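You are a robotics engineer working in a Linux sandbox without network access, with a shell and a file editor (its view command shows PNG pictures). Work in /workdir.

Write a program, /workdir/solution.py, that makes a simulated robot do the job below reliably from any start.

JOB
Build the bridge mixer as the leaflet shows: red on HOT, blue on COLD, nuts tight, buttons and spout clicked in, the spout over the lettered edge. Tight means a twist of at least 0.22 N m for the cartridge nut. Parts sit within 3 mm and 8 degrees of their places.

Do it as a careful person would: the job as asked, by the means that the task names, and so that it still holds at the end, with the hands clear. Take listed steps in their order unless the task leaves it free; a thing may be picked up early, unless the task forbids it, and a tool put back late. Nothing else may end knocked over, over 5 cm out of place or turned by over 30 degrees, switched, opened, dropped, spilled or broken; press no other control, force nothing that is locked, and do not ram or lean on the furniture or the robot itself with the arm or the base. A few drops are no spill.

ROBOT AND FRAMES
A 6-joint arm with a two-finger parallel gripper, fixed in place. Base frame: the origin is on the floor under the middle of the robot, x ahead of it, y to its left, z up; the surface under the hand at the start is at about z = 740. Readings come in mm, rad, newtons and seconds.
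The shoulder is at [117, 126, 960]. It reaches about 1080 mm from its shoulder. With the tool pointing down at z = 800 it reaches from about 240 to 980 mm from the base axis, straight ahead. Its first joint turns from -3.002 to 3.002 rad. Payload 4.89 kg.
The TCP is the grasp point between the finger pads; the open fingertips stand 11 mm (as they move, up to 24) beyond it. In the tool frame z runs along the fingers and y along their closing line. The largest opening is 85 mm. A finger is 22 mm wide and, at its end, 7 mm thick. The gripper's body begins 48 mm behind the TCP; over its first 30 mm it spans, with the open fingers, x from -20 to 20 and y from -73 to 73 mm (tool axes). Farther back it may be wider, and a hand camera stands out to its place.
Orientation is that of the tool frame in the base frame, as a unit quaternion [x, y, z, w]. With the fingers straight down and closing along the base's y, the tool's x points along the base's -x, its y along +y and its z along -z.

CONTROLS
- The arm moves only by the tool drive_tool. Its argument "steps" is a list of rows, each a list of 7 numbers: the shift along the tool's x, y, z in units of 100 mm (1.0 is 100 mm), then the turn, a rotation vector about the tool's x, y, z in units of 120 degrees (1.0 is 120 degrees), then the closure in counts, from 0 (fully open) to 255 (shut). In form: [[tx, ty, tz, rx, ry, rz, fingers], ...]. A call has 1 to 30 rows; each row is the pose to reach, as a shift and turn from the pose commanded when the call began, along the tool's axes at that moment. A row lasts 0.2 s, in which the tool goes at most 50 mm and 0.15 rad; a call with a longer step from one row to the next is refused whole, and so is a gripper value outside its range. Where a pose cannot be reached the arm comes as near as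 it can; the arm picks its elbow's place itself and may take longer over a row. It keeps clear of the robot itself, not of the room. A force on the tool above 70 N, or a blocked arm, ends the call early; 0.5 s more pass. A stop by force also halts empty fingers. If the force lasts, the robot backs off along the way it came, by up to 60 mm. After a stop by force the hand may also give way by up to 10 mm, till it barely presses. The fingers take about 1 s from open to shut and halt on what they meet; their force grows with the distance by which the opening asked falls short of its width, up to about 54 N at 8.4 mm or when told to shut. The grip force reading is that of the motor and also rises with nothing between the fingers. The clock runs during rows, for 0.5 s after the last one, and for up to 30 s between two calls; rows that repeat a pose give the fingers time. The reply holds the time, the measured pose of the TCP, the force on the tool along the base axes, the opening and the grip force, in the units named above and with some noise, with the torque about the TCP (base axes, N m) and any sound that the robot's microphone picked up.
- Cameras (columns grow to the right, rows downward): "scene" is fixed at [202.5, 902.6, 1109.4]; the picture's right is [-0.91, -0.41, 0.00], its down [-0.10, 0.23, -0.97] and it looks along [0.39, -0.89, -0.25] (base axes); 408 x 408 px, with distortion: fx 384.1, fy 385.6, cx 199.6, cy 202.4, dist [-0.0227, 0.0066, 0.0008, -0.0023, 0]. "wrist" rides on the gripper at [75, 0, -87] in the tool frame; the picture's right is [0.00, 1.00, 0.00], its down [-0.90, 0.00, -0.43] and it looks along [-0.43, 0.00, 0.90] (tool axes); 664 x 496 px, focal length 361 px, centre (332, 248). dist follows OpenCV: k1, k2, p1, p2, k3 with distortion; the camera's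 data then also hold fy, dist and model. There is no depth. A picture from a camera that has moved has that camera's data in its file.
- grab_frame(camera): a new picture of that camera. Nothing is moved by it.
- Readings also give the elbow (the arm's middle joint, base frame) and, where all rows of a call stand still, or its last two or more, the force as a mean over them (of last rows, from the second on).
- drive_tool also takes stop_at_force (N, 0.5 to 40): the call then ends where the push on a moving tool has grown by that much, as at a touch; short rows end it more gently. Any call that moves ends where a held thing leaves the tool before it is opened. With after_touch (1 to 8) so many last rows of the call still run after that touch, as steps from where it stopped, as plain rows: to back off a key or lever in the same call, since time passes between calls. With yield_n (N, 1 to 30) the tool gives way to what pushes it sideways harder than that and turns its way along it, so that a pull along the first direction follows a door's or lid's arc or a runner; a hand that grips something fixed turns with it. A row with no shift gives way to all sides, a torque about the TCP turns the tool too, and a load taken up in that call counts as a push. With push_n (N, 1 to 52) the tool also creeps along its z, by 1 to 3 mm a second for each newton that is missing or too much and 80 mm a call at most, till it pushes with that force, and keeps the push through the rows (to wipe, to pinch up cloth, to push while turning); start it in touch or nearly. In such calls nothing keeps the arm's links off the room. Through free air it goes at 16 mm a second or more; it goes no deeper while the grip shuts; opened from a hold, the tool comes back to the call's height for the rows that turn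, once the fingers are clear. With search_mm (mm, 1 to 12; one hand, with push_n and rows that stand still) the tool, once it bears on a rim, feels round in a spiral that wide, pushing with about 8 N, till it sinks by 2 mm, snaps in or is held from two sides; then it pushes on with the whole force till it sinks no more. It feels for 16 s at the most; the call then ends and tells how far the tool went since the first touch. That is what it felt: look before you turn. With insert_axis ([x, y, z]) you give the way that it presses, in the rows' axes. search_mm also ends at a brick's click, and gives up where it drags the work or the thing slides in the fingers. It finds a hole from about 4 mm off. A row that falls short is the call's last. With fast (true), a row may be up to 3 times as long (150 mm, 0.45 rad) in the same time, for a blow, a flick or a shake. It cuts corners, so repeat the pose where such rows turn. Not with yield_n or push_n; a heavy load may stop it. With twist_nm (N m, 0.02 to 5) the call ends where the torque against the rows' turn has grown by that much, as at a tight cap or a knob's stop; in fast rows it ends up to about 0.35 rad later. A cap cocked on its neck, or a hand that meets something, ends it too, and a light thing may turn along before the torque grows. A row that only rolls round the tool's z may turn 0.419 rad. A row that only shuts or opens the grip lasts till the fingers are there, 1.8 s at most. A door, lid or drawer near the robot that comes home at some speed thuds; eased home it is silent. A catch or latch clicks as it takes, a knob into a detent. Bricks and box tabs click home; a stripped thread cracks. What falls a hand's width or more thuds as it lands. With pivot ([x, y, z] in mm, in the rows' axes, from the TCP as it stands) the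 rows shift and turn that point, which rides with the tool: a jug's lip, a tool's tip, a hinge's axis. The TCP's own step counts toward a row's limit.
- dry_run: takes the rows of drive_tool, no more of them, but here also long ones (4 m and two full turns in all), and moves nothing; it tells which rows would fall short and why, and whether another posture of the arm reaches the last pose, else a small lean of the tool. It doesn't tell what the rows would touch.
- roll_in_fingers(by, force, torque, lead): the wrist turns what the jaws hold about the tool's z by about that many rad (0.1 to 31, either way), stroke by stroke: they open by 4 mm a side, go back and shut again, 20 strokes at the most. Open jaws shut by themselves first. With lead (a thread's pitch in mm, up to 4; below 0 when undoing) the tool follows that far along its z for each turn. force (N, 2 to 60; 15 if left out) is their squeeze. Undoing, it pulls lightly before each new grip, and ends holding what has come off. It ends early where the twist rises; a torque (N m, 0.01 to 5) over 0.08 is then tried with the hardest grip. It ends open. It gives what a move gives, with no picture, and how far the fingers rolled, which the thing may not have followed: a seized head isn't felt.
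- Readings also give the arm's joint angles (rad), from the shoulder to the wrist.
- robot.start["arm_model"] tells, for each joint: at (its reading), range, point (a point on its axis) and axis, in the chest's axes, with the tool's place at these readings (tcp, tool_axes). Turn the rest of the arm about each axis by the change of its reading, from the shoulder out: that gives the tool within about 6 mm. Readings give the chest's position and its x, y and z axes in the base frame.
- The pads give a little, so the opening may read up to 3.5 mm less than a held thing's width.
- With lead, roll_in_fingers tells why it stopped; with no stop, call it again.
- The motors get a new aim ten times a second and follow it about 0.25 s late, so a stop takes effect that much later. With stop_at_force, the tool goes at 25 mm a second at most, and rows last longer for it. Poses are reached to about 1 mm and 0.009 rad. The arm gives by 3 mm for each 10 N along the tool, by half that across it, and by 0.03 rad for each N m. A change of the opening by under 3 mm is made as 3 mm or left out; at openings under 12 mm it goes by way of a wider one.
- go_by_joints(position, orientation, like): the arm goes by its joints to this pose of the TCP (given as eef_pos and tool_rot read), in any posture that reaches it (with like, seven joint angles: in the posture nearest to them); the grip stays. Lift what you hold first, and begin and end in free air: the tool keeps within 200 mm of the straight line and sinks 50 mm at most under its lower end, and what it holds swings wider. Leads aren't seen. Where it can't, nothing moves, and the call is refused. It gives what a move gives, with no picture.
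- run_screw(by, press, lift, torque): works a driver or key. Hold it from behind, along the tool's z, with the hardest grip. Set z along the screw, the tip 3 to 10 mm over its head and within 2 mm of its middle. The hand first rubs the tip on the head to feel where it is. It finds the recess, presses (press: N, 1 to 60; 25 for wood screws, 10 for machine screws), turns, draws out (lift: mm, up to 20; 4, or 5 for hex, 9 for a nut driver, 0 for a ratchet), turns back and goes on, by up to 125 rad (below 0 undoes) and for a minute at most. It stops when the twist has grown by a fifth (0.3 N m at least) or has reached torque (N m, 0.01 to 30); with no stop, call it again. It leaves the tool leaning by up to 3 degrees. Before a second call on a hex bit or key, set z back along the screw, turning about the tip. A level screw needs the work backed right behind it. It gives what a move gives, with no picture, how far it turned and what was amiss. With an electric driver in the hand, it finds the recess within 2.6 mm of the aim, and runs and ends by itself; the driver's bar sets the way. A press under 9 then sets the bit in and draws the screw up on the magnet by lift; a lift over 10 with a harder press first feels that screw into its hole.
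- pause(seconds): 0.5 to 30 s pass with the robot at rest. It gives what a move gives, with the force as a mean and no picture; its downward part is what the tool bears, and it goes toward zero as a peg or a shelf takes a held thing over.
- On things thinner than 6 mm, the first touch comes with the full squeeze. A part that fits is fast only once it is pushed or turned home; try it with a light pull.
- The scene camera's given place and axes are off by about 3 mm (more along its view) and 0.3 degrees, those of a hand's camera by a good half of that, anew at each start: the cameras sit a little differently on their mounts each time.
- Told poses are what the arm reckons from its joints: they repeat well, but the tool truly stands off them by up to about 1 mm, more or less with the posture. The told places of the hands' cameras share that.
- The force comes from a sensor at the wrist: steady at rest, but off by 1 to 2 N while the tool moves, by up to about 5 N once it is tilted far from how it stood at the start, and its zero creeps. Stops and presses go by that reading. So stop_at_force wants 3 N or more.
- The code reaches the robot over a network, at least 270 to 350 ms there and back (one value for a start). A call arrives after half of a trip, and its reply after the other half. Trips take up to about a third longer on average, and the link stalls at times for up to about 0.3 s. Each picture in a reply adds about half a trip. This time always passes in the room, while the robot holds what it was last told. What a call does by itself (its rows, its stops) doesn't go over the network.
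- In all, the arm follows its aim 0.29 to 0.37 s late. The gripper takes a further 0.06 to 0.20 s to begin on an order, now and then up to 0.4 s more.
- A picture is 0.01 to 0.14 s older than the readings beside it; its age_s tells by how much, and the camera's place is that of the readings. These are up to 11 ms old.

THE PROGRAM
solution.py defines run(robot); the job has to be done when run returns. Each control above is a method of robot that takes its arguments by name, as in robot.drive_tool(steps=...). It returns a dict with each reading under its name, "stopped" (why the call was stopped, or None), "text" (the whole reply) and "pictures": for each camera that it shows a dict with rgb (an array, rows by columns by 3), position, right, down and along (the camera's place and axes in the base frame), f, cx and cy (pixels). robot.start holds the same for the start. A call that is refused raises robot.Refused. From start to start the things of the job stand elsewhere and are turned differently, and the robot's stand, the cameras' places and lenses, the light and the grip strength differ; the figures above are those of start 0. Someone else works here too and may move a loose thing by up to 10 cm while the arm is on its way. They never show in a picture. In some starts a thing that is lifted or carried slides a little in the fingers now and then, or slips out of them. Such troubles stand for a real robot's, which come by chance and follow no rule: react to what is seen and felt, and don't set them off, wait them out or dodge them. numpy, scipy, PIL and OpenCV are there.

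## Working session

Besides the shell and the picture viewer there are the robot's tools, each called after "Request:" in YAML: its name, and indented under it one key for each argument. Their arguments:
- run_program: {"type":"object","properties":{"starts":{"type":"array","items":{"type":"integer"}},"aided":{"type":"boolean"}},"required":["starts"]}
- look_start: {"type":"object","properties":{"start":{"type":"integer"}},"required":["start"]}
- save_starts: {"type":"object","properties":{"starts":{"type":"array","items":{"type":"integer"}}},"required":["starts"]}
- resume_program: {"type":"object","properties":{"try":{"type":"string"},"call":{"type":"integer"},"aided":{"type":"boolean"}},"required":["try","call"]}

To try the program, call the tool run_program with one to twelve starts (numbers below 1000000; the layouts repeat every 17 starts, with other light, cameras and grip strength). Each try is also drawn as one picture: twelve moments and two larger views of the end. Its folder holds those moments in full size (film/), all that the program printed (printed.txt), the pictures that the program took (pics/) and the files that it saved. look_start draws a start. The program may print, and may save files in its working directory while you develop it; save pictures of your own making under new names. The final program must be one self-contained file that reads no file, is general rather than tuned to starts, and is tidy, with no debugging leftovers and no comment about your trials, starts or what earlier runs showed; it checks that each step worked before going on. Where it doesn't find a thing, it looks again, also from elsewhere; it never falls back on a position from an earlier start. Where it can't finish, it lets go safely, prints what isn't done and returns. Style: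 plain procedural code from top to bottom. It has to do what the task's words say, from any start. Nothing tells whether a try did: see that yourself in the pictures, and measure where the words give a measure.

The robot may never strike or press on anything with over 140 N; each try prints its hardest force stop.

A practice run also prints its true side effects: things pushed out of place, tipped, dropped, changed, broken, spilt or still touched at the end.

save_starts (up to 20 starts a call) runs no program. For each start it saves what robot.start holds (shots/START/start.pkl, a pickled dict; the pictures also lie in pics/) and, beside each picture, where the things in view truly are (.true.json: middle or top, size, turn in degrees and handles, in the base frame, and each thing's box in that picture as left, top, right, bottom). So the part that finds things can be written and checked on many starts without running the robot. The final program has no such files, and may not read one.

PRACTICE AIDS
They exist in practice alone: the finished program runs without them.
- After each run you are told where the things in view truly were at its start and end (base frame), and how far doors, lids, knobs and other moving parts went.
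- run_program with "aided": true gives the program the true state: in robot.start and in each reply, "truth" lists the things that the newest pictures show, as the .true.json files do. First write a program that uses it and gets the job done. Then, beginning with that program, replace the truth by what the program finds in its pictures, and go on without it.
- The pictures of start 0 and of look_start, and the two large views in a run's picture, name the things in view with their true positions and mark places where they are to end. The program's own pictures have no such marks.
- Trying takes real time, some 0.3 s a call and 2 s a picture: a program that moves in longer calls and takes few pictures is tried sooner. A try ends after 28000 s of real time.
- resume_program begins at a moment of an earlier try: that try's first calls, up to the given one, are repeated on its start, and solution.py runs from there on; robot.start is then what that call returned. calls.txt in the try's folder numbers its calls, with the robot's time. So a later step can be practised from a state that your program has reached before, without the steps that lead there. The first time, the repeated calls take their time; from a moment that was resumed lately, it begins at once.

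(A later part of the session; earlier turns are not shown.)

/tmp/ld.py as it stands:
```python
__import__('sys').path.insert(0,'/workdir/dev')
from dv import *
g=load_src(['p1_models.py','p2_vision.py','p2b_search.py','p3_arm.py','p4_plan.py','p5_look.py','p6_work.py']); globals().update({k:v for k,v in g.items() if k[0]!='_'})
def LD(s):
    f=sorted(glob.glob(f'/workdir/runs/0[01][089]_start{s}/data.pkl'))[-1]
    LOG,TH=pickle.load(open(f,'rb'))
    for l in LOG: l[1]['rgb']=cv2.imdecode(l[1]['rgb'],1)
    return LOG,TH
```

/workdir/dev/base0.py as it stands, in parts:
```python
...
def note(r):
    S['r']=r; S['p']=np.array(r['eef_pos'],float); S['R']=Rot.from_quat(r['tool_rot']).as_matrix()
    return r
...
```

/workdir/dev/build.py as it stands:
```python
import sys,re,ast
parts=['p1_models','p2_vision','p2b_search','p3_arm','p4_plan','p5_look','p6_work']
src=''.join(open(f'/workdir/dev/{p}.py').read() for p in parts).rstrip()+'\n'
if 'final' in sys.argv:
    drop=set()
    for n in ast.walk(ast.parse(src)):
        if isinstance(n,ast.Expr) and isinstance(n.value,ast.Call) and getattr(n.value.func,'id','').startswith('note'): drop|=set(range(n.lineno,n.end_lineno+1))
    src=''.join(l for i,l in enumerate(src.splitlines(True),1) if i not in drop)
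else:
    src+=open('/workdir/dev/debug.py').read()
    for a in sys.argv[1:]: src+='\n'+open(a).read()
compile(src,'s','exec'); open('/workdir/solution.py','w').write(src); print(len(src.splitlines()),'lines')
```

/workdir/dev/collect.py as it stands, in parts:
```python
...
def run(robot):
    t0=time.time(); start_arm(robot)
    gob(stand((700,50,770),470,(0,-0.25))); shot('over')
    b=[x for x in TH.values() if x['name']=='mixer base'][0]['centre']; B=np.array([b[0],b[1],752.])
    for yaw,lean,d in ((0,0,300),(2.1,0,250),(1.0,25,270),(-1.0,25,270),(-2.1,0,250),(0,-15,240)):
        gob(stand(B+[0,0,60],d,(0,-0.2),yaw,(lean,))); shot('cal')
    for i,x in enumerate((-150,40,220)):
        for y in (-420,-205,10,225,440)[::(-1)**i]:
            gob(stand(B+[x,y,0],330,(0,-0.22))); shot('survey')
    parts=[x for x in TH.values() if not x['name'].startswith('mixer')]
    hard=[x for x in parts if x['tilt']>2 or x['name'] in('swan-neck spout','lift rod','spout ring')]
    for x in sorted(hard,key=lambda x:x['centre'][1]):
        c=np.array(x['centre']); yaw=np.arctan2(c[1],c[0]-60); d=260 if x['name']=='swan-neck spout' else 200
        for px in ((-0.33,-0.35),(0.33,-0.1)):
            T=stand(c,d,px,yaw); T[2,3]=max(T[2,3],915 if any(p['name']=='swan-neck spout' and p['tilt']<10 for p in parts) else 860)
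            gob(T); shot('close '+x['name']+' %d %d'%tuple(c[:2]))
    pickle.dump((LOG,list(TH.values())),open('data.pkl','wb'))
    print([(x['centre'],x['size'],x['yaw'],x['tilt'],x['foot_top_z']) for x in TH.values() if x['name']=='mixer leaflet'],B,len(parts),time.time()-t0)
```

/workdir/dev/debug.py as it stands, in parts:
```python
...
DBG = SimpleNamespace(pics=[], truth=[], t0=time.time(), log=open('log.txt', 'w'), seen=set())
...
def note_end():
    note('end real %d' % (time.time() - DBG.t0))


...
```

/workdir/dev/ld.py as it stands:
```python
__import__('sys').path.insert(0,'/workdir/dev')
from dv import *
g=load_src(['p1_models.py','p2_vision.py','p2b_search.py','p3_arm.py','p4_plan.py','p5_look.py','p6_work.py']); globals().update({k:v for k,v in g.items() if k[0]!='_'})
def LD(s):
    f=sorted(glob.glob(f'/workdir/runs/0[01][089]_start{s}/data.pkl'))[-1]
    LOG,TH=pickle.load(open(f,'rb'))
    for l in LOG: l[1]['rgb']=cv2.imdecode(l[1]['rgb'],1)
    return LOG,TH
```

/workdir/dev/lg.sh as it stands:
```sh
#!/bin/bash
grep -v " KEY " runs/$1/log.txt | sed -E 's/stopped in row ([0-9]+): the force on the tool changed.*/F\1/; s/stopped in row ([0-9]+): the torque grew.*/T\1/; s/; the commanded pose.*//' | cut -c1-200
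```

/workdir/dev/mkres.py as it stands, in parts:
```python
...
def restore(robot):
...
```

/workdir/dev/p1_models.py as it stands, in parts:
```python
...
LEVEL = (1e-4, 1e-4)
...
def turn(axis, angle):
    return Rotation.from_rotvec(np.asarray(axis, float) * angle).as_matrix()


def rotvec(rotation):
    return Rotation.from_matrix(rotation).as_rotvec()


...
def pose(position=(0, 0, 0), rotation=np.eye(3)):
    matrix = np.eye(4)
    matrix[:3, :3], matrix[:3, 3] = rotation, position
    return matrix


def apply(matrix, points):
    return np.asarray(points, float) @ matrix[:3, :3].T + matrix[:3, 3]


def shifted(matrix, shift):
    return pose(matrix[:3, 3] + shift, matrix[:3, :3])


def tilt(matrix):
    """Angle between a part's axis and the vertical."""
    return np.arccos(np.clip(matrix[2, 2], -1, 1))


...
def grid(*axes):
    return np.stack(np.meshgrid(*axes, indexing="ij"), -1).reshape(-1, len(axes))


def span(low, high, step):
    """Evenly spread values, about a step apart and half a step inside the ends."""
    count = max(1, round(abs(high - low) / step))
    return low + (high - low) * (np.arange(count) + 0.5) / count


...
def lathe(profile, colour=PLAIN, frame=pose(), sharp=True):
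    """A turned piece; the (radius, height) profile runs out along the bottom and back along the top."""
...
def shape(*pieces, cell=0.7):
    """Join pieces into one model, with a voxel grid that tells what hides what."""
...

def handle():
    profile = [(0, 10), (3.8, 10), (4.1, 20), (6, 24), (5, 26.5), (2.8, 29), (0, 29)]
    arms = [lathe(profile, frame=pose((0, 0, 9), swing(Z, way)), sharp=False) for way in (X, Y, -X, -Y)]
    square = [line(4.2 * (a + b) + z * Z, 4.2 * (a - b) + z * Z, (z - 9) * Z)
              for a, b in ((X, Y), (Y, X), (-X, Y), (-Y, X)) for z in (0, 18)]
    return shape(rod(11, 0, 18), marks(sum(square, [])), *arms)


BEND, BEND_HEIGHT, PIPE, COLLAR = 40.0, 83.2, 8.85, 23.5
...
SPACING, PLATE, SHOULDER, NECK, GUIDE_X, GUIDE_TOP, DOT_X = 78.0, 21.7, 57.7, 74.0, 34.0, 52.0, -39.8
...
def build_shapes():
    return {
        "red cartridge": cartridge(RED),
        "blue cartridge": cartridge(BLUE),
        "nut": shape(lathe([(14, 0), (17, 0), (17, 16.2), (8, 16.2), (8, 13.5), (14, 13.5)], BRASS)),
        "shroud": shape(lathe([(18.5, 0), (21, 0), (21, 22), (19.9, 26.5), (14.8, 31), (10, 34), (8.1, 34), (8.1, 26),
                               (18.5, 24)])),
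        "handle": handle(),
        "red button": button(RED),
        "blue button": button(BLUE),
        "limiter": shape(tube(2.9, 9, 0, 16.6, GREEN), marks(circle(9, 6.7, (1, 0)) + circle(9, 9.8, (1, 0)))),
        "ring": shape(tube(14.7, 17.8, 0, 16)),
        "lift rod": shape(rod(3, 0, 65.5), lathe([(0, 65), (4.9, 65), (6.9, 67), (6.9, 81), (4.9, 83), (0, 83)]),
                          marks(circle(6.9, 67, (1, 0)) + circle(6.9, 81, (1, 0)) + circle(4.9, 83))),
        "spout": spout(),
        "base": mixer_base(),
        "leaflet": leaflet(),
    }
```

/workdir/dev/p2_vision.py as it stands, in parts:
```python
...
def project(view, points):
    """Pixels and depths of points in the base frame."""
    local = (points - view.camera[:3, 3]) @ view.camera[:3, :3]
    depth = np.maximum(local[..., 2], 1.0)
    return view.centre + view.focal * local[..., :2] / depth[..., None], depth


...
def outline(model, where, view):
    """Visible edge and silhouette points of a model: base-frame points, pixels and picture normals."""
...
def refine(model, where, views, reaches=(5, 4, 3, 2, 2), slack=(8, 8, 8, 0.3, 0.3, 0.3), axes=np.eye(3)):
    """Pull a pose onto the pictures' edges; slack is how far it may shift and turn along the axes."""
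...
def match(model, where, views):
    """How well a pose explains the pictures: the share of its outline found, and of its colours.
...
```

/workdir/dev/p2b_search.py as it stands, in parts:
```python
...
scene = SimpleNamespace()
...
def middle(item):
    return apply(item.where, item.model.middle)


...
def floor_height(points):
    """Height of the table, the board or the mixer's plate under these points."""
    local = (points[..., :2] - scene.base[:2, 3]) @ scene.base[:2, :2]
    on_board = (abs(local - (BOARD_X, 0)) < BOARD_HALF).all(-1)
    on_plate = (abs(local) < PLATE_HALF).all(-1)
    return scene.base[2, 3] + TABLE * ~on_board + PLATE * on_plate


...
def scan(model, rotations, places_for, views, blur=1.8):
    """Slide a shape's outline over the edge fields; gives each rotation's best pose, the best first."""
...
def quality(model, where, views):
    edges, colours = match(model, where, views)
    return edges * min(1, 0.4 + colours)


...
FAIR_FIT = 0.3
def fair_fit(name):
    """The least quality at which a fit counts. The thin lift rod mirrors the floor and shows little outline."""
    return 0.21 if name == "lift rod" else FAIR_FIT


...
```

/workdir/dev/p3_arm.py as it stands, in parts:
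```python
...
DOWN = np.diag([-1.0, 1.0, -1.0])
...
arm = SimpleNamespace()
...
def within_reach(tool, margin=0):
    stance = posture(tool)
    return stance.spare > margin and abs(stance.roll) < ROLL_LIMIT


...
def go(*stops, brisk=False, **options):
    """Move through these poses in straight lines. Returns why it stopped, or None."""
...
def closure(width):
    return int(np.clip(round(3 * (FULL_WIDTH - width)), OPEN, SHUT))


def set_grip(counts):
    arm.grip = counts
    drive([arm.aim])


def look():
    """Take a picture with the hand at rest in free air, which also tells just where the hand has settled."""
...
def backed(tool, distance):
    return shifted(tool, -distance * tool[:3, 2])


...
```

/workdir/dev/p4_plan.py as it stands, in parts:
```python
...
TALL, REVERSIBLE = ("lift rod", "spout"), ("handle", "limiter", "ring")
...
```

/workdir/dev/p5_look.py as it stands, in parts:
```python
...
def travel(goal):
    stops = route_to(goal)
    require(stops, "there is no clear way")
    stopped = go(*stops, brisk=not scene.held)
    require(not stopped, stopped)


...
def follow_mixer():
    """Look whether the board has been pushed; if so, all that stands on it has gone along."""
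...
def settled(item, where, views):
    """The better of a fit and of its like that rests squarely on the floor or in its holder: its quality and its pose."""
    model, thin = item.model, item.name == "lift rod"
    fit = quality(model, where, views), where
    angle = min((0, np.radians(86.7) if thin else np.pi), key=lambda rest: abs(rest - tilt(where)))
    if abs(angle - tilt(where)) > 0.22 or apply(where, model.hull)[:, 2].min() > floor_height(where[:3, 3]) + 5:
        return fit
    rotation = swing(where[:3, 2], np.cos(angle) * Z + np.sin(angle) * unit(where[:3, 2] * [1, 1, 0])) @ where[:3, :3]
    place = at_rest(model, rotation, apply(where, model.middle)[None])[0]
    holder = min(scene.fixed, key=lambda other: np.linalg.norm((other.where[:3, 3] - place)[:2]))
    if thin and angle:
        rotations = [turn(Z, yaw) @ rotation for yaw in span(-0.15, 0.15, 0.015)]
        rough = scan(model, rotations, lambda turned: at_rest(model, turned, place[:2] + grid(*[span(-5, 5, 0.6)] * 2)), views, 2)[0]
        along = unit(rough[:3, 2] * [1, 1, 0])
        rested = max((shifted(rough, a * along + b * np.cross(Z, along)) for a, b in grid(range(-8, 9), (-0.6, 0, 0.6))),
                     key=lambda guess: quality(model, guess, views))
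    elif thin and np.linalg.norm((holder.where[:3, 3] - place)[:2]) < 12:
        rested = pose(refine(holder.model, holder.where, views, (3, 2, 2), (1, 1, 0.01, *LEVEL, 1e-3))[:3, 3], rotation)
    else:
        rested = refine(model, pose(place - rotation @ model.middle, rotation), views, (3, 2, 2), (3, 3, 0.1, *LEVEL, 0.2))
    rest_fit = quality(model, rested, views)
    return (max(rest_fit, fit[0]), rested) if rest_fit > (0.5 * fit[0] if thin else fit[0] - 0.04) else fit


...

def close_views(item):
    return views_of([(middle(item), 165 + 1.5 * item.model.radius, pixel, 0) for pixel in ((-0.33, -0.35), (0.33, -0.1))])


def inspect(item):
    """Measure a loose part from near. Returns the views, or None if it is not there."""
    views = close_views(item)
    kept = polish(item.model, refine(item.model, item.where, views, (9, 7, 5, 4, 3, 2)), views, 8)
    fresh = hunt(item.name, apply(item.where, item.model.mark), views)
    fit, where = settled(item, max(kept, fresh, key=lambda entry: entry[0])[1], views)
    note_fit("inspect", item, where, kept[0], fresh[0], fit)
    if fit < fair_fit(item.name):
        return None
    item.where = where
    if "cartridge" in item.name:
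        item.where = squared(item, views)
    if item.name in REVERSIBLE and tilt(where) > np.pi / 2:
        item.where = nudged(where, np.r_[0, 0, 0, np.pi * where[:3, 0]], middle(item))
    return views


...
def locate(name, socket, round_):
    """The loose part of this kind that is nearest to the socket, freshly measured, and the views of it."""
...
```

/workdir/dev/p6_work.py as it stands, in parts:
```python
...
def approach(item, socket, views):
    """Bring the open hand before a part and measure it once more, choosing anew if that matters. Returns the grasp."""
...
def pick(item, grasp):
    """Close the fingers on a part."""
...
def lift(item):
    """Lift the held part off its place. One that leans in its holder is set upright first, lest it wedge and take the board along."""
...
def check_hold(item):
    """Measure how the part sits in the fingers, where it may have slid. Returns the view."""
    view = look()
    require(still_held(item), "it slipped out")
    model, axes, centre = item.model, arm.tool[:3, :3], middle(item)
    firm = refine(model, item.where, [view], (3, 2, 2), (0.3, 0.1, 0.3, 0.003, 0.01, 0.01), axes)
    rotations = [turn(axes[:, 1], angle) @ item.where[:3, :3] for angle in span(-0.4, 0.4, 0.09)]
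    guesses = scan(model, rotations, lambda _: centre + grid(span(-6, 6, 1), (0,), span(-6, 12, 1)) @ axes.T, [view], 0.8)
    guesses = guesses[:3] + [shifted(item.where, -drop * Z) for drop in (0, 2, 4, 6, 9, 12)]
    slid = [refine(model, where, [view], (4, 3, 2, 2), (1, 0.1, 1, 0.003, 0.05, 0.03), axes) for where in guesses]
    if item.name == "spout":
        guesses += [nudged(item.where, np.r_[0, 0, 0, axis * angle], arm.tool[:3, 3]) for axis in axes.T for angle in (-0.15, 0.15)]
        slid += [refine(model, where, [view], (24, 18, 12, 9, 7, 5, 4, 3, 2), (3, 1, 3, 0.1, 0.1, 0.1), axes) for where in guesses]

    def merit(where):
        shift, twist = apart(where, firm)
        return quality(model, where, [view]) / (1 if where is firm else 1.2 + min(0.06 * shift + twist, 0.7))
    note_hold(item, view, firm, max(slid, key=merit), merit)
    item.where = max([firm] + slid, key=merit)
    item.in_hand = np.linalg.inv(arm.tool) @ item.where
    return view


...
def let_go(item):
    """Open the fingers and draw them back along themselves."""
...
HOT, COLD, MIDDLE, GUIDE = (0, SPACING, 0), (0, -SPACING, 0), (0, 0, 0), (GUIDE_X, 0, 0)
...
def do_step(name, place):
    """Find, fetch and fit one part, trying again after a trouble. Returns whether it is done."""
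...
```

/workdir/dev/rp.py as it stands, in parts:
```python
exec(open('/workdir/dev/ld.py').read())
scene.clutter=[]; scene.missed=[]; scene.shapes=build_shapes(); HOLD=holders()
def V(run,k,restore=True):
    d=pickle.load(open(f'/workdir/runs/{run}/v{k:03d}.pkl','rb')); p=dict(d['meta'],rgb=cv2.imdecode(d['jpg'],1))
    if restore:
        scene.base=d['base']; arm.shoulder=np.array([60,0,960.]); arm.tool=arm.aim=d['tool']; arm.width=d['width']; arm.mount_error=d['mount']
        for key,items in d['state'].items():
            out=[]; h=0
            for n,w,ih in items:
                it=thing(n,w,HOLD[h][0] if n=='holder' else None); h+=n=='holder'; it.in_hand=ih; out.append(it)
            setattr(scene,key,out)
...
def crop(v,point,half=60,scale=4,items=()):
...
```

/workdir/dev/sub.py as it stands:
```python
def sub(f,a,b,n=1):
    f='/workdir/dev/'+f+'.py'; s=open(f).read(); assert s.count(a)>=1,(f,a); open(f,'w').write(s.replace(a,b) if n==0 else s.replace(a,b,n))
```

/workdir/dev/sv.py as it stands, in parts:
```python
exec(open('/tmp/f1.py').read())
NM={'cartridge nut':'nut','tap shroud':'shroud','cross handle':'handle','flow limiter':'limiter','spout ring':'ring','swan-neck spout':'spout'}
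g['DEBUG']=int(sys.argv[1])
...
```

```bash
cd /workdir; export OMP_NUM_THREADS=1 OPENBLAS_NUM_THREADS=1; cat > /tmp/e.py <<'E'
exec(open('/workdir/dev/sub.py').read())
sub('p1_models','''def handle():''','''def shroud():
    dome = np.array([(21, 0), (21, 22), (19.9, 26.5), (14.8, 31), (10, 34)])
    bell = lathe([(18.5, 0), *dome, (8.1, 34), (8.1, 26), (18.5, 24)])
    slopes = np.arctan2(*(np.diff(dome, axis=0) * [-1, 1]).T)
    for (radius, height), below, above in zip(dome[1:3], slopes, slopes[1:]):
        bell["hoops"] += [[0, 0, height, *Z, radius, np.cos(slope), np.sin(slope)] for slope in span(below, above, 0.025)]
    return shape(bell)


def handle():''')
sub('p1_models','''shape(lathe([(18.5, 0), (21, 0), (21, 22), (19.9, 26.5), (14.8, 31), (10, 34), (8.1, 34), (8.1, 26),
                               (18.5, 24)])),''','shroud(),')
sub('p5_look','''        rested = refine(model, pose(place - rotation @ model.middle, rotation), views, (3, 2, 2), (3, 3, 0.1, *LEVEL, 0.2))
    rest_fit = quality(model, rested, views)
    return (max(rest_fit, fit[0]), rested) if rest_fit > (0.5 * fit[0] if thin else fit[0] - 0.04) else fit
''','''        starts = [pose(place - rotation @ model.middle + end * (where[:3, 2] - rotation[:, 2]) * [1, 1, 0], rotation)
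                  for end in (0, model.middle[2], -model.middle[2])]
        rested = max((refine(model, start, views, (3, 2, 2), (3, 3, 0.1, *LEVEL, 0.2)) for start in starts),
                     key=lambda guess: quality(model, guess, views))
    on_level_floor = item.name != "spout" and np.ptp(floor_height(apply(where, model.hull))) == 0
    rest_fit, enough = quality(model, rested, views), 0.5 if thin else 0.78 if on_level_floor else 0.92
    return (max(rest_fit, fit[0]), rested) if rest_fit > enough * fit[0] else fit
''')
sub('p6_work','''    rotations = [turn(axes[:, 1], angle) @ item.where[:3, :3] for angle in span(-0.4, 0.4, 0.09)]
    guesses = scan(model, rotations, lambda _: centre + grid(span(-6, 6, 1), (0,), span(-6, 12, 1)) @ axes.T, [view], 0.8)
''','''    pivot, swivel = (arm.tool[:3, 3] + 15 * axes[:, 2], 0.94) if item.name in TALL else (centre, 0.4)
    rotations = [turn(axes[:, 1], angle) @ item.where[:3, :3] for angle in span(-swivel, swivel, 0.09)]
    slides, lever = grid(span(-6, 6, 1), (0,), span(-6, 12, 1)) @ axes.T, (centre - pivot) @ item.where[:3, :3]
    guesses = scan(model, rotations, lambda rotation: pivot + rotation @ lever + slides, [view], 0.8)
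''')
sub('p6_work','''        return quality(model, where, [view]) / (1 if where is firm else 1.2 + min(0.06 * shift + twist, 0.7))''',
'''        handicap = 0 if where is firm else 0.2 + min(0.06 * shift + twist, 0.7)
        return quality(model, where, [view]) / (1 + handicap * (0.2 if item.name == "spout" else 1))''')
E
python3 /tmp/e.py; cat > dev/reg.py <<'E'
# regression of inspect / check_hold on recorded pictures: reg.py inspect|hold <name regex> <run glob>
exec(open('/workdir/dev/rp.py').read())
import re,glob,time,sys
TN={'nut': 'cartridge nut', 'shroud': 'tap shroud', 'handle': 'cross handle', 'limiter': 'flow limiter', 'ring': 'spout ring', 'spout': 'swan-neck spout'}
for n in ('note','note_fit','note_hold'): g[n]=lambda *a:None
def err(v,it):
    c=[t for t in v.truth if t['name']==TN.get(it.name,it.name)]
    if not c: return ''
    t=min(c,key=lambda t:np.linalg.norm(middle(it)-t['centre'])); return '%s tilt %.1f/%d'%((middle(it)-t['centre']).round(1),np.degrees(tilt(it.where)),t['tilt'])
for f in sorted(glob.glob(f'/workdir/runs/{sys.argv[3]}/log.txt')):
    run=f.split('/')[-2]; name=''
    for l in open(f):
        m=re.match(r'\s*\d+ p(\d+) inspect ([a-z ]+) (.*)',l)
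        if m: name=m.group(2)
        if not re.search(sys.argv[2],name): continue
        if m and sys.argv[1]=='inspect':
            k=int(m.group(1)); vs=[V(run,j) for j in (k-1,k)]; g['close_views']=lambda i:vs
            it=min((i for i in scene.loose if i.name==name),key=lambda i:np.linalg.norm(project(vs[1],middle(i))[0]-vs[1].centre-361*np.array([.33,-.1])))
            ok=inspect(it); print(run,k,name,'q%.2f'%quality(it.model,it.where,vs),bool(ok),err(vs[1],it),' WAS',re.sub(r'moved \(.*?\)','',m.group(3))[10:])
        m=re.match(r'\s*\d+ p(\d+) hold',l)
        if m and sys.argv[1]=='hold':
            v=V(run,int(m.group(1))); it=scene.held[0]; it.grip_width=arm.width; g['look']=lambda:v; e0=err(v,it); w0=it.where
            check_hold(it); print(run,m.group(1),name,'q%.2f'%quality(it.model,it.where,[v]),err(v,it),' BEFORE',e0,np.degrees(rotvec(it.where[:3,:3]@w0[:3,:3].T)).round(1))
E
python3 dev/reg.py hold 'spout|rod|shroud' '016*'; python3 dev/reg.py inspect 'shroud' '016*'
```

```text
016_start18 64 shroud q0.56 [-0.8  0.3 -1.4] tilt 0.1/0  BEFORE [-0.6  0.3 -1.2] tilt 0.3/0 [-0.  -0.3 -0. ]
016_start18 69 shroud q0.56 [-0.7  1.  -0.2] tilt 0.3/0  BEFORE [-0.8  1.1 -0.4] tilt 0.3/0 [-0.  0.  0.]
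016_start18 104 lift rod q0.49 [-1.1  0.6 -1. ] tilt 0.4/0  BEFORE [-1.1  0.7 -1. ] tilt 0.1/0 [-0.1 -0.3 -0. ]
016_start18 109 spout q0.30 [-0.9  0.8 -1.3] tilt 0.5/1  BEFORE [-1.   0.8 -2.1] tilt 0.1/1 [ 0.2 -0.3  0.7]
016_start19 47 shroud q0.44 [ 0.1 -0.1  0.1] tilt 0.3/0  BEFORE [ 0.2 -0.1  0.2] tilt 0.1/0 [ 0.  -0.2  0. ]
016_start19 52 shroud q0.49 [-0.2  0.5 -0.6] tilt 0.3/1  BEFORE [-0.3  0.6 -0.6] tilt 0.3/1 [-0.  0. -0.]
016_start19 88 lift rod q0.35 [-0.4  0.6 -0.3] tilt 0.3/0  BEFORE [-0.4  0.6 -0.3] tilt 0.2/0 [-0.1 -0.1 -0. ]
016_start19 93 spout q0.61 [ 0.3  1.  -0.7] tilt 4.4/5  BEFORE [ 0.4 -0.5  0.6] tilt 0.3/5 [-4.2 -0.3 -1.4]
016_start19 94 spout q0.65 [-0.3  0.2 -0.9] tilt 0.2/0  BEFORE [-0.3  0.2 -0.9] tilt 0.2/0 [-0.  0. -0.]
016_start21 49 shroud q0.48 [ 0.8  0.8 -0.7] tilt 0.2/0  BEFORE [ 1.   0.7 -0.4] tilt 0.1/0 [ 0.  -0.3 -0. ]
016_start21 54 shroud q0.54 [0.1 0.8 0.4] tilt 0.5/0  BEFORE [0.  0.8 0.4] tilt 0.3/0 [-0.1 -0.2 -0. ]
016_start21 100 lift rod q0.40 [-0.3  0.3 -0.3] tilt 0.4/0  BEFORE [-0.2  0.4 -0.2] tilt 0.4/0 [ 0.1 -0.4 -0. ]
016_start21 105 spout q0.59 [ 1.   0.3 -0.6] tilt 0.5/1  BEFORE [ 1.   0.5 -1.1] tilt 0.4/1 [-0.2  0.5 -0.3]
016_start22 67 shroud q0.49 [-0.2  0.2  0.1] tilt 0.3/0  BEFORE [-0.2  0.2  0.1] tilt 0.3/0 [ 0. -0.  0.]
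016_start22 72 shroud q0.47 [-0.2  0.2  0.1] tilt 0.1/0  BEFORE [-0.3  0.3  0.1] tilt 0.1/0 [ 0.  -0.1 -0. ]
016_start22 107 lift rod q0.34 [ 0.3  0.4 -0.2] tilt 0.4/0  BEFORE [ 0.4  0.5 -0.2] tilt 0.4/0 [-0.1 -0.1  0. ]
016_start22 120 spout q0.35 [ -0.8 -10.6  -9.7] tilt 44.2/44  BEFORE [ -1.8 -10.7   4.8] tilt 0.4/44 [ 39.1 -21.2   2.8]
016_start22 121 spout q0.19 [  5.7  -5.3 -16.2] tilt 7.4/78  BEFORE [ 1.7 -4.3 -3.9] tilt 0.5/78 [ -6.3  -4.  -13.1]
016_start25 56 shroud q0.45 [-0.7 -0.3 -1.2] tilt 0.7/0  BEFORE [-0.6 -0.2 -1. ] tilt 0.3/0 [-0.  -0.5  0. ]
016_start25 61 shroud q0.41 [-1.4  0.4 -0.9] tilt 0.2/0  BEFORE [-1.5  0.5 -1. ] tilt 0.1/0 [ 0.  -0.2  0. ]
016_start25 96 lift rod q0.42 [-1.2 -0.  -0.9] tilt 0.4/0  BEFORE [-1.   0.1 -0.8] tilt 0.2/0 [-0.1 -0.3 -0. ]
016_start25 101 spout q0.60 [-1.1  0.9 -0.9] tilt 97.2/97  BEFORE [-1.   1.  -1.1] tilt 97.1/97 [ 0.1 -0.   0.2]
016_start25 105 spout q0.58 [-0.7 -0.8 -2.4] tilt 0.4/0  BEFORE [-0.4 -0.4 -1.2] tilt 0.2/0 [-0.2  0.2 -1.3]
016_start26 48 shroud q0.50 [ 0.  -0.5 -0.9] tilt 0.2/0  BEFORE [-0.1 -0.5 -1. ] tilt 0.0/0 [-0.  -0.3  0. ]
016_start26 53 shroud q0.52 [-0.4 -0.  -0.9] tilt 0.3/0  BEFORE [-0.4 -0.  -0.8] tilt 0.4/0 [ 0.  -0.1  0. ]
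016_start26 88 lift rod q0.38 [-0.3  0.1 -0.4] tilt 0.4/0  BEFORE [-0.2  0.1 -0.3] tilt 0.2/0 [-0.2 -0.3  0. ]
016_start26 93 spout q0.52 [ 0.3  1.4 -1. ] tilt 101.9/102  BEFORE [ 4.1 -0.6  0.1] tilt 97.3/102 [3.3 4.4 5.1]
016_start26 97 spout q0.52 [ 0.9 -0.6 -1.7] tilt 0.6/0  BEFORE [ 0.8 -1.3 -1.3] tilt 0.2/0 [ 0.3  0.4 -0.5]
016_start28 47 shroud q0.65 [ 0.6  0.6 -0. ] tilt 0.6/0  BEFORE [0.6 0.6 0.1] tilt 0.4/0 [-0.1 -0.2 -0. ]
016_start28 52 shroud q0.43 [ 0.1 -0.3  0.2] tilt 0.4/1  BEFORE [ 0.1 -0.3  0.2] tilt 0.1/1 [-0.1 -0.2 -0. ]
016_start28 107 lift rod q0.46 [ 0.1 -0.8  0.2] tilt 0.2/1  BEFORE [ 0.2 -0.9  0.2] tilt 0.1/1 [ 0.3 -0.1 -0.4]
016_start28 120 spout q0.58 [ 0.5  1.2 -0.3] tilt 104.0/104  BEFORE [0.5 1.  0.1] tilt 104.0/104 [0.  0.2 0.3]
016_start28 124 spout q0.57 [ 0.9 -0.9 -1.9] tilt 0.2/0  BEFORE [ 0.9 -1.  -1.8] tilt 0.1/0 [ 0.1  0.2 -1.4]
016_start29 66 shroud q0.45 [-0.2 -0.2  0.1] tilt 0.6/0  BEFORE [ 0.1 -0.2  0.4] tilt 0.1/0 [-0.  -0.5 -0. ]
016_start29 71 shroud q0.46 [0.  0.4 0.2] tilt 0.5/0  BEFORE [-0.   0.4  0.2] tilt 0.3/0 [-0.1 -0.3 -0. ]
016_start29 114 lift rod q0.43 [-0.4  0.2  0.3] tilt 0.6/0  BEFORE [-0.3  0.3  0.3] tilt 0.3/0 [-0.1 -0.2 -0. ]
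016_start29 135 spout q0.53 [-0.   0.3 -0.6] tilt 0.7/0  BEFORE [-0.1 -0.6 -0.6] tilt 0.2/0 [ 0.5 -0.3 -0.6]
016_start30 47 shroud q0.59 [-0.1  0.2 -0. ] tilt 0.1/0  BEFORE [0.1 0.3 0.1] tilt 0.3/0 [ 0.  -0.2 -0. ]
016_start30 52 shroud q0.55 [-0.3  0.   0.4] tilt 0.7/1  BEFORE [0.  0.1 0.8] tilt 0.2/1 [-0.  -0.5 -0. ]
016_start30 87 lift rod q0.38 [ 0.2 -0.7 -0.6] tilt 0.3/0  BEFORE [ 0.4 -0.7 -0.5] tilt 0.1/0 [-0.3 -0.3  0. ]
016_start30 92 spout q0.50 [ 0.9  0.3 -0.7] tilt 94.8/95  BEFORE [ 0.7  0.4 -0.8] tilt 95.0/95 [0.  0.1 0. ]
016_start30 96 spout q0.51 [ 0.3  0.8 -1.4] tilt 0.4/0  BEFORE [ 0.3  0.8 -1.3] tilt 0.1/0 [ 0.2 -0.2  0.2]
016_start31 54 shroud q0.52 [-0.1  0.1 -0. ] tilt 0.5/0  BEFORE [0.1 0.2 0.2] tilt 0.4/0 [-0.  -0.3 -0. ]
016_start31 59 shroud q0.48 [-0.4  0.6  0.2] tilt 0.3/0  BEFORE [-0.3  0.7  0.4] tilt 0.1/0 [-0.1 -0.3  0. ]
016_start31 106 lift rod q0.49 [-0.1 -0.   0.3] tilt 0.2/0  BEFORE [-0.3 -0.1  0.3] tilt 0.3/0 [ 0.2  0.1 -0. ]
016_start31 111 spout q0.67 [ 0.6  0.4 -1.5] tilt 0.6/0  BEFORE [ 0.8  0.  -2.8] tilt 0.1/0 [0.4 0.4 0. ]
016_start32 48 shroud q0.55 [-0.1  0.5 -0.3] tilt 0.1/0  BEFORE [-0.   0.6 -0.3] tilt 0.1/0 [ 0.   0.1 -0. ]
016_start32 53 shroud q0.53 [ 0.1  0.4 -0.1] tilt 0.4/0  BEFORE [ 0.1  0.5 -0. ] tilt 0.2/0 [-0.1 -0.2  0. ]
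016_start32 88 lift rod q0.40 [ 0.5 -0.  -0.3] tilt 0.3/0  BEFORE [ 0.5 -0.1 -0.2] tilt 0.2/0 [-0.2 -0.4 -0. ]
016_start32 93 spout q0.54 [-0.   0.8 -1. ] tilt 88.8/88  BEFORE [-0.5  0.8 -0.5] tilt 87.9/88 [0.8 0.7 0.1]
016_start32 97 spout q0.51 [ 0.3  0.6 -2. ] tilt 1.0/1  BEFORE [ 0.1  0.4 -1.1] tilt 0.4/1 [ 0.7 -0.   1.6]
016_start33 56 shroud q0.18 [ 2.3 -0.1 -1.5] tilt 0.5/11  BEFORE [ 2.4 -0.1  0.5] tilt 0.0/11 [ 0.2  0.4 -0.2]
016_start33 69 shroud q0.36 [-0.2  0.7  0.6] tilt 90.3/90  BEFORE [-0.1  0.6  0.5] tilt 89.9/90 [-0.  -0.4  0.2]
016_start33 73 shroud q0.37 [-1.   0.6  1.6] tilt 0.1/1  BEFORE [-0.9  0.7  1.6] tilt 0.1/1 [-0.  -0.2 -0.1]
016_start33 77 shroud q0.48 [-0.6  0.6  0.3] tilt 0.4/0  BEFORE [-0.2  0.6  0.6] tilt 0.2/0 [-0.  -0.2  0. ]
016_start33 128 lift rod q0.33 [0.2 1.  0.2] tilt 0.0/0  BEFORE [0.2 0.9 0.2] tilt 0.2/0 [-0.2 -0.1  0. ]
016_start33 133 spout q0.49 [1.2 0.2 0. ] tilt 90.3/90  BEFORE [1.2 0.1 0.3] tilt 91.1/90 [ 0.5  0.6 -0.3]
016_start33 137 spout q0.47 [ 0.4  1.5 -1.2] tilt 0.5/1  BEFORE [ 0.3 -1.2 -0.4] tilt 0.5/1 [-0. -0. -3.]
016_start18 53 shroud q0.61 True [-0.8  1.  -0.7] tilt 0.0/0  WAS 0.68  ERR(-0.8 1.0 -0.7) tilt 0/0
016_start18 56 shroud q0.02 False [ 48.2 -82.   -0.7] tilt 0.0/0  WAS 0.13  ERR(52.1 -96.2 20.3) tilt 122/0
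016_start18 62 shroud q0.55 True [-1.1  0.6 -0.7] tilt 0.0/0  WAS 0.57  ERR(-1.0 0.6 -0.7) tilt 0/0
016_start18 67 shroud q0.60 True [-1.4  0.4 -0.6] tilt 0.0/0  WAS 0.59  ERR(-1.4 0.4 -0.7) tilt 0/0
016_start19 45 shroud q0.45 True [-0.1  0.4 -0.3] tilt 0.0/0  WAS 0.51  ERR(-0.1 0.5 -0.3) tilt 0/0
016_start19 50 shroud q0.59 True [ 0.  -0.2 -1. ] tilt 17.9/18  WAS 0.66  ERR(0.0 -0.2 -1.2) tilt 17/18
016_start21 47 shroud q0.51 True [ 0.1  0.9 -0.2] tilt 0.0/0  WAS 0.54  ERR(0.1 0.8 -0.2) tilt 0/0
016_start21 52 shroud q0.43 True [ 0.5  0.9 -0.2] tilt 0.0/0  WAS 0.45  ERR(0.6 1.0 -0.2) tilt 0/0
016_start22 65 shroud q0.47 True [-0.4  0.5 -0.2] tilt 0.0/0  WAS 0.53  ERR(-0.3 0.3 -0.2) tilt 0/0
016_start22 70 shroud q0.45 True [-0.3  0.5 -0.2] tilt 0.0/0  WAS 0.46  ERR(-0.3 0.7 -0.2) tilt 0/0
016_start25 45 shroud q0.50 True [-0.7  0.2 -0.9] tilt 0.0/0  WAS 0.53  ERR(-0.7 0.2 -0.9) tilt 0/0
016_start25 48 shroud q0.02 False [-30.7 -94.8  -0.9] tilt 0.0/0  WAS 0.08  ERR(-15.0 -112.5 6.9) tilt 39/0
016_start25 54 shroud q0.50 True [-0.3 -0.  -0.9] tilt 0.0/0  WAS 0.55  ERR(-0.4 -0.0 -0.9) tilt 0/0
016_start25 59 shroud q0.59 True [-1.  -0.2 -0.7] tilt 25.7/26  WAS 0.64  ERR(-0.9 -0.3 -0.6) tilt 25/26
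016_start26 46 shroud q0.51 True [-0.2  0.1 -0.7] tilt 0.0/0  WAS 0.52  ERR(-0.3 0.2 -0.7) tilt 0/0
016_start26 51 shroud q0.50 True [-0.1  0.1 -0.7] tilt 0.0/0  WAS 0.53  ERR(-0.1 0.1 -0.7) tilt 0/0
016_start28 45 shroud q0.39 True [0.2 0.1 0.2] tilt 0.0/0  WAS 0.44  ERR(0.3 0.1 0.1) tilt 0/0
016_start28 50 shroud q0.63 True [ 0.6 -0.   0.6] tilt 17.3/17  WAS 0.61  ERR(0.6 -0.0 0.5) tilt 17/17
016_start29 64 shroud q0.43 True [0.2 0.1 0.3] tilt 0.0/0  WAS 0.50  ERR(0.2 0.1 0.3) tilt 0/0
016_start29 69 shroud q0.55 True [-0.2  0.5  0.5] tilt 21.0/21  WAS 0.55  ERR(-0.1 0.4 0.5) tilt 20/21
016_start30 45 shroud q0.58 True [ 0.2 -0.4 -0.1] tilt 0.0/0  WAS 0.56  ERR(0.2 -0.4 -0.2) tilt 0/0
016_start30 50 shroud q0.74 True [-0.1  0.2 -0.1] tilt 25.8/26  WAS 0.76  ERR(-0.1 0.1 -0.1) tilt 25/26
016_start31 52 shroud q0.50 True [-0.1  0.5 -0.3] tilt 0.0/0  WAS 0.57  ERR(-0.1 0.5 -0.3) tilt 0/0
016_start31 57 shroud q0.58 True [-0.3  0.4 -0.3] tilt 0.0/0  WAS 0.59  ERR(-0.3 0.4 -0.3) tilt 0/0
016_start32 46 shroud q0.49 True [-0.  -0.  -0.4] tilt 0.0/0  WAS 0.48  ERR(-0.1 -0.1 -0.4) tilt 0/0
016_start32 51 shroud q0.66 True [-0.1  0.2 -0.4] tilt 0.0/0  WAS 0.67  ERR(-0.0 0.2 -0.4) tilt 0/0
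016_start33 54 shroud q0.35 True [0.  1.9 0.4] tilt 0.0/0  WAS 0.39  ERR(0.6 -1.8 1.2) tilt 11/0
016_start33 59 shroud q0.40 True [-0.6  1.5  0.5] tilt 0.0/0  WAS 0.45  ERR(-0.6 1.6 0.4) tilt 0/0
016_start33 67 shroud q0.50 True [-0.2  0.7  0.4] tilt 180.0/180  WAS 0.51  ERR(-0.2 0.8 0.4) tilt 179/180
016_start33 71 shroud q0.46 True [-0.8  1.4 -0.3] tilt 88.5/90  WAS 0.46  ERR(-0.7 1.4 -0.3) tilt 88/90
016_start33 75 shroud q0.50 True [-1.   0.5  0.4] tilt 0.0/0  WAS 0.57  ERR(-1.0 0.5 0.4) tilt 0/0
```

```bash
cd /workdir; export OMP_NUM_THREADS=1 OPENBLAS_NUM_THREADS=1; cat > /tmp/e.py <<'E'
exec(open('/workdir/dev/sub.py').read())
sub('p2b_search','''The thin lift rod mirrors the floor and shows little outline."""
    return 0.21 if name == "lift rod" else FAIR_FIT''','''The lift rod and the shroud mirror the floor and show little outline."""
    return {"lift rod": 0.21, "shroud": 0.26}.get(name, FAIR_FIT)''')
E
python3 /tmp/e.py; python3 dev/mkres.py 016_start22 108 13; cat > /tmp/x.py <<'E'
FIRST_PUSH = 0.01
def T(): 
    aim = arm.aim; look(); arm.aim = aim
    note([(t['name'][:9], t['centre'], t['tilt'], t['yaw']) for t in DBG.truth if 'swan' in t['name'] or 'board' in t['name']])
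def run(robot):
    restore(robot)
    socket = scene.base @ pose(MIDDLE)
    for k in range(5):
        try:
            item, views = locate('spout', socket, 1)
            grasp = approach(item, socket, views)
            pick(item, grasp)
            lift(item)
            T()
            go(shifted(arm.aim, -36 * Z), stop_at_force=15)
            note('back', arm.force, arm.reply['stopped'])
            let_go(item)
            if k % 2: scene.missed.append(item.taken_at)
        except RuntimeError as e:
            note('TROUBLE', e); T()
    scene.missed = []
    follow_mixer()
    note(do_step('spout', MIDDLE))
    # swivel test
    set_grip(closure(40))
    grip = socket @ pose((-62, 0, NECK - COLLAR + BEND_HEIGHT + 33 + 8), DOWN @ turn(Z, np.pi))
    if not within_reach(grip): grip = grip @ pose(rotation=turn(Z, np.pi))
    travel(backed(grip, 50)); go(grip, stop_at_force=5); T()
    set_grip(closure(22))
    for k in range(1, 7):
        go(shifted(grip, k * 1.2 * Y)); note('side', k, arm.force, arm.tool[:3, 3] - grip[:3, 3])
    go(grip); set_grip(closure(40)); go(backed(grip, 50)); T()
    note_end()
E
python3 dev/build.py /tmp/res.py /tmp/x.py
```

```text
call 372
1883 lines
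```

Request:
resume_program:
  try: "016_start22"
  call: 372
  aided: true

```text
start 22: the program ran to its end; ended at 1100 s after 143 calls; force stops 0; side effects: none; picture: runs/019_start22/film.png
truly, at the start (base frame, mm): red cartridge middle [596.0, -242.0, 753.0], turned -88.0 degrees; tap shroud middle [672.0, 350.0, 769.0], turned -166.0 degrees; cross handle middle [775.0, 448.0, 749.0], turned 135.0 degrees; blue cartridge middle [942.0, 242.0, 787.0], turned -40.0 degrees; tap shroud middle [785.0, -86.0, 769.0], turned 84.0 degrees; cross handle middle [896.0, -265.0, 757.0], turned -111.0 degrees; flow limiter middle [846.0, -183.0, 760.0], turned -18.0 degrees; spout ring middle [856.0, 391.0, 760.0], turned 87.0 degrees; lift rod middle [935.0, -115.0, 793.0], turned -90.0 degrees; cartridge nut middle [597.0, 202.0, 748.0], turned -106.0 degrees; red button middle [904.0, 124.0, 758.0], turned 136.0 degrees; cartridge nut middle [734.0, -268.0, 755.0], turned -149.0 degrees; blue button middle [932.0, 199.0, 758.0], turned 6.0 degrees; swan-neck spout middle [938.0, 336.0, 819.0], turned 0.0 degrees; mixer base middle [760.0, 85.0, 789.0], turned -90.0 degrees; mixer board middle [810.0, 85.0, 758.0], turned -90.0 degrees
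truly, at the end (base frame, mm): tap shroud middle [759.0, 164.0, 827.0], turned 179.0 degrees; cross handle middle [759.0, 164.0, 855.0], turned 90.0 degrees; tap shroud middle [758.0, 7.0, 827.0], turned -172.0 degrees; cross handle middle [758.0, 8.0, 855.0], turned 180.0 degrees; spout ring middle [758.0, 86.0, 818.0], turned 14.0 degrees; lift rod middle [792.0, 85.0, 815.0], turned -91.0 degrees; red button middle [760.0, 164.0, 871.0], turned 134.0 degrees; blue button middle [758.0, 8.0, 871.0], turned 3.0 degrees; swan-neck spout middle [722.0, 85.0, 870.0], turned -89.0 degrees; mixer base middle [759.0, 86.0, 789.0], turned -90.0 degrees; mixer board middle [810.0, 85.0, 758.0], turned -90.0 degrees; mixer leaflet middle [1094.0, 86.0, 873.0], turned -93.0 degrees
```

```bash
cd /workdir; bash dev/lg.sh $(ls runs | tail -1)
```

```text
 800 p2 inspect spout 0.57 0.57 0.57 moved (0.7 -0.0 0.1) ERR(0.4 0.5 -1.6) tilt 2/3
 800 p2 grasp direct w17 p37 l35 o16 (938.4 336.5 817.4)
 808 p3 near spout 0.48 0.56 moved (-0.4 -0.1 0.3) ERR(-0.0 0.4 -1.3) tilt 2/3
 812 p3 in (-0.5 1.0 0.0) None
 813 p3 width 18.00 17.70
 817 p3 lifted (-2.2 -1.9 -1.8) 18.00 None
 817 p4 [('swan-neck', [938.0, 339.0, 855.0], 0, -1.0), ('mixer boa', [810.0, 85.0, 758.0], 0, -90.0)]
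 820 p4 back (-2.7 -1.5 0.7) None
 829 p6 inspect spout 0.61 0.61 0.61 moved (-0.5 -2.4 -1.5) ERR(0.2 0.7 -1.4) tilt 2/3
 829 p6 grasp direct w17 p37 l35 o16 (938.2 336.7 817.6)
 837 p7 near spout 0.48 0.60 moved (-0.1 -0.0 0.1) ERR(0.1 0.7 -1.2) tilt 2/3
 841 p7 in (0.4 0.6 -0.4) None
 842 p7 width 18.00 17.70
 846 p7 lifted (-2.3 -1.6 -2.1) 18.00 None
 846 p8 [('swan-neck', [939.0, 339.0, 856.0], 0, 0.0), ('mixer boa', [810.0, 85.0, 758.0], 0, -90.0)]
 849 p8 back (-2.4 -1.2 -0.8) None
 859 p10 inspect spout 0.60 0.60 0.60 moved (0.7 -2.9 -1.4) ERR(-0.1 0.7 -1.6) tilt 2/3
 859 p10 grasp direct w17 p37 l35 o16 (938.9 336.7 817.4)
 866 p11 near spout 0.60 0.58 moved (-0.2 -0.1 0.3) ERR(-0.3 0.6 -1.3) tilt 2/3
 870 p11 in (0.2 0.4 -0.1) None
 871 p11 width 18.00 17.70
 875 p11 lifted (-1.9 -1.7 -1.9) 18.00 None
 875 p12 [('swan-neck', [938.0, 339.0, 856.0], 0, 1.0), ('mixer boa', [810.0, 85.0, 758.0], 0, -90.0)]
 878 p12 back (-1.9 -1.7 -1.0) None
 887 p14 inspect spout 0.60 0.60 0.60 moved (-0.2 -2.4 -0.8) ERR(-0.3 0.6 -1.6) tilt 2/3
 887 p14 grasp direct w17 p37 l35 o16 (938.7 336.6 817.4)
 895 p15 near spout 0.64 0.60 moved (-0.1 -0.0 0.1) ERR(-0.3 0.6 -1.5) tilt 2/3
 898 p15 in (0.3 0.1 0.2) None
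 900 p15 width 18.00 17.70
 903 p15 lifted (-2.0 -1.6 -2.3) 18.00 None
 903 p16 [('swan-neck', [938.0, 339.0, 856.0], 0, 1.0), ('mixer boa', [810.0, 85.0, 758.0], 0, -90.0)]
 906 p16 back (-2.0 -1.2 -0.1) None
 915 p18 inspect spout 0.61 0.62 0.62 moved (0.6 -2.6 -1.1) ERR(-0.0 0.4 -1.5) tilt 2/3
 915 p18 grasp direct w17 p37 l35 o16 (939.0 336.4 817.5)
 924 p19 near spout 0.48 0.61 moved (-0.3 -0.1 0.2) ERR(-0.3 0.3 -1.2) tilt 2/3
 928 p19 in (-0.2 0.6 0.5) None
 929 p19 width 18.80 17.70
 933 p19 lifted (-2.4 -1.8 -1.9) 18.50 None
 933 p20 [('swan-neck', [939.0, 339.0, 857.0], 3, 1.0), ('mixer boa', [810.0, 85.0, 758.0], 0, -90.0)]
 935 p20 back (-1.6 -1.4 0.4) F1
 942 p21 follow 0.62 0.59 (-0.2 -0.1 -0.0) 2
 950 p23 inspect spout 0.10 0.19 0.19 moved (12.0 -34.4 -63.0) ERR(-13.9 8.4 19.0) tilt 90/89
 966 p27 stock missing [] real 944
 980 p29 inspect spout 0.47 0.48 0.48 moved (-0.0 -0.0 0.5) ERR(0.1 0.9 -0.2) tilt 89/89
 980 p29 grasp PARK-lay w20 p75 l14 o15 (966.1 297.9 759.8)
 991 p30 near spout 0.50 0.47 moved (-0.1 -0.1 0.1) ERR(-0.1 0.8 -0.1) tilt 89/89
 994 p30 in (-0.2 0.6 0.4) None
 996 p30 width 20.80 20.80
 998 p30 lifted (0.1 -0.9 -1.9) 20.80 None
1004 p31 hold w20.8 q0.39 ERR(0.4 -0.7 0.4) tilt 89/90 firm (-0.1 0.0 0.3)(-0.0 -0.3 0.4) q0.53 slid (-0.2 -0.0 0.6)(0.2 -0.3 0.4) q0.53 
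1008 p31 set down (0.2 -0.3 -3.2) None
1017 p33 inspect spout 0.49 0.50 0.50 moved (0.7 0.8 -4.1) ERR(0.9 -0.8 -1.2) tilt 94/95
1017 p33 grasp direct w17 p45 l49 o16 (500.9 326.2 752.8)
1025 p34 near spout 0.51 0.49 moved (0.0 -0.1 0.4) ERR(0.9 -1.0 -0.8) tilt 94/95
1029 p34 in (0.4 -0.2 -0.8) None
1030 p34 width 18.00 17.70
1033 p34 lifted (-2.4 -2.5 -2.8) 18.00 None
1044 p35 hold w18.0 q0.45 ERR(-0.0 -0.2 -0.8) tilt 0/0 firm (0.2 -0.1 -0.1)(0.1 0.0 0.1) q0.50 slid (0.3 0.0 0.4)(1.2 0.3 1.0) q0.56 SLID
1044 p35 base shift (0.2 0.1 -0.0) 0.50
1048 p35 above (-0.5 0.1 0.6)
1051 p35 lowered 0.99 (-0.0 -0.8) (-3.3 -1.4 3.6) F1
1053 p35 pushed 0.89 (-3.7 -1.1 2.6) False None
1069 p35 pressed (0.5 0.2 1.9) (-0.4 1.0 24.1) False
1072 p35 TEXT ['heard: snap']
1072 p35 pressed (0.7 0.1 0.7) (-7.8 -0.7 50.5) True
1078 p36 sits spout 0.52 (-0.3 0.2 -0.0) 0.19 1.55 moved (-0.3 -0.9 0.1) ERR(-0.5 0.7 -1.6) tilt 0/0
1078 p36 True
1086 p37 [('swan-neck', [724.0, 84.0, 870.0], 0, -89.0), ('mixer boa', [810.0, 85.0, 758.0], 0, -90.0)]
1089 p37 side 1 (-0.9 -3.0 1.0) (0.6 0.3 0.1)
1090 p37 side 2 (-0.8 -4.3 1.2) (0.6 0.4 -0.0)
1091 p37 side 3 (-1.2 -7.6 0.9) (0.6 0.7 -0.0)
1092 p37 side 4 (0.4 -9.7 0.6) (0.8 1.0 -0.2)
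1093 p37 side 5 (-1.4 -11.4 1.1) (0.8 1.2 -0.3)
1094 p37 side 6 (-1.0 -19.7 -1.7) (-0.5 2.5 0.1)
1099 p38 [('swan-neck', [722.0, 85.0, 870.0], 0, -89.0), ('mixer boa', [810.0, 85.0, 758.0], 0, -90.0)]
1099 p38 end real 1134
```

```bash
cd /workdir; python3 dev/build.py; du -sh runs; df -h /workdir | tail -1
```

```text
1823 lines
1.9G	runs
/dev/vda        252G  3.4G   78G   5% /
```

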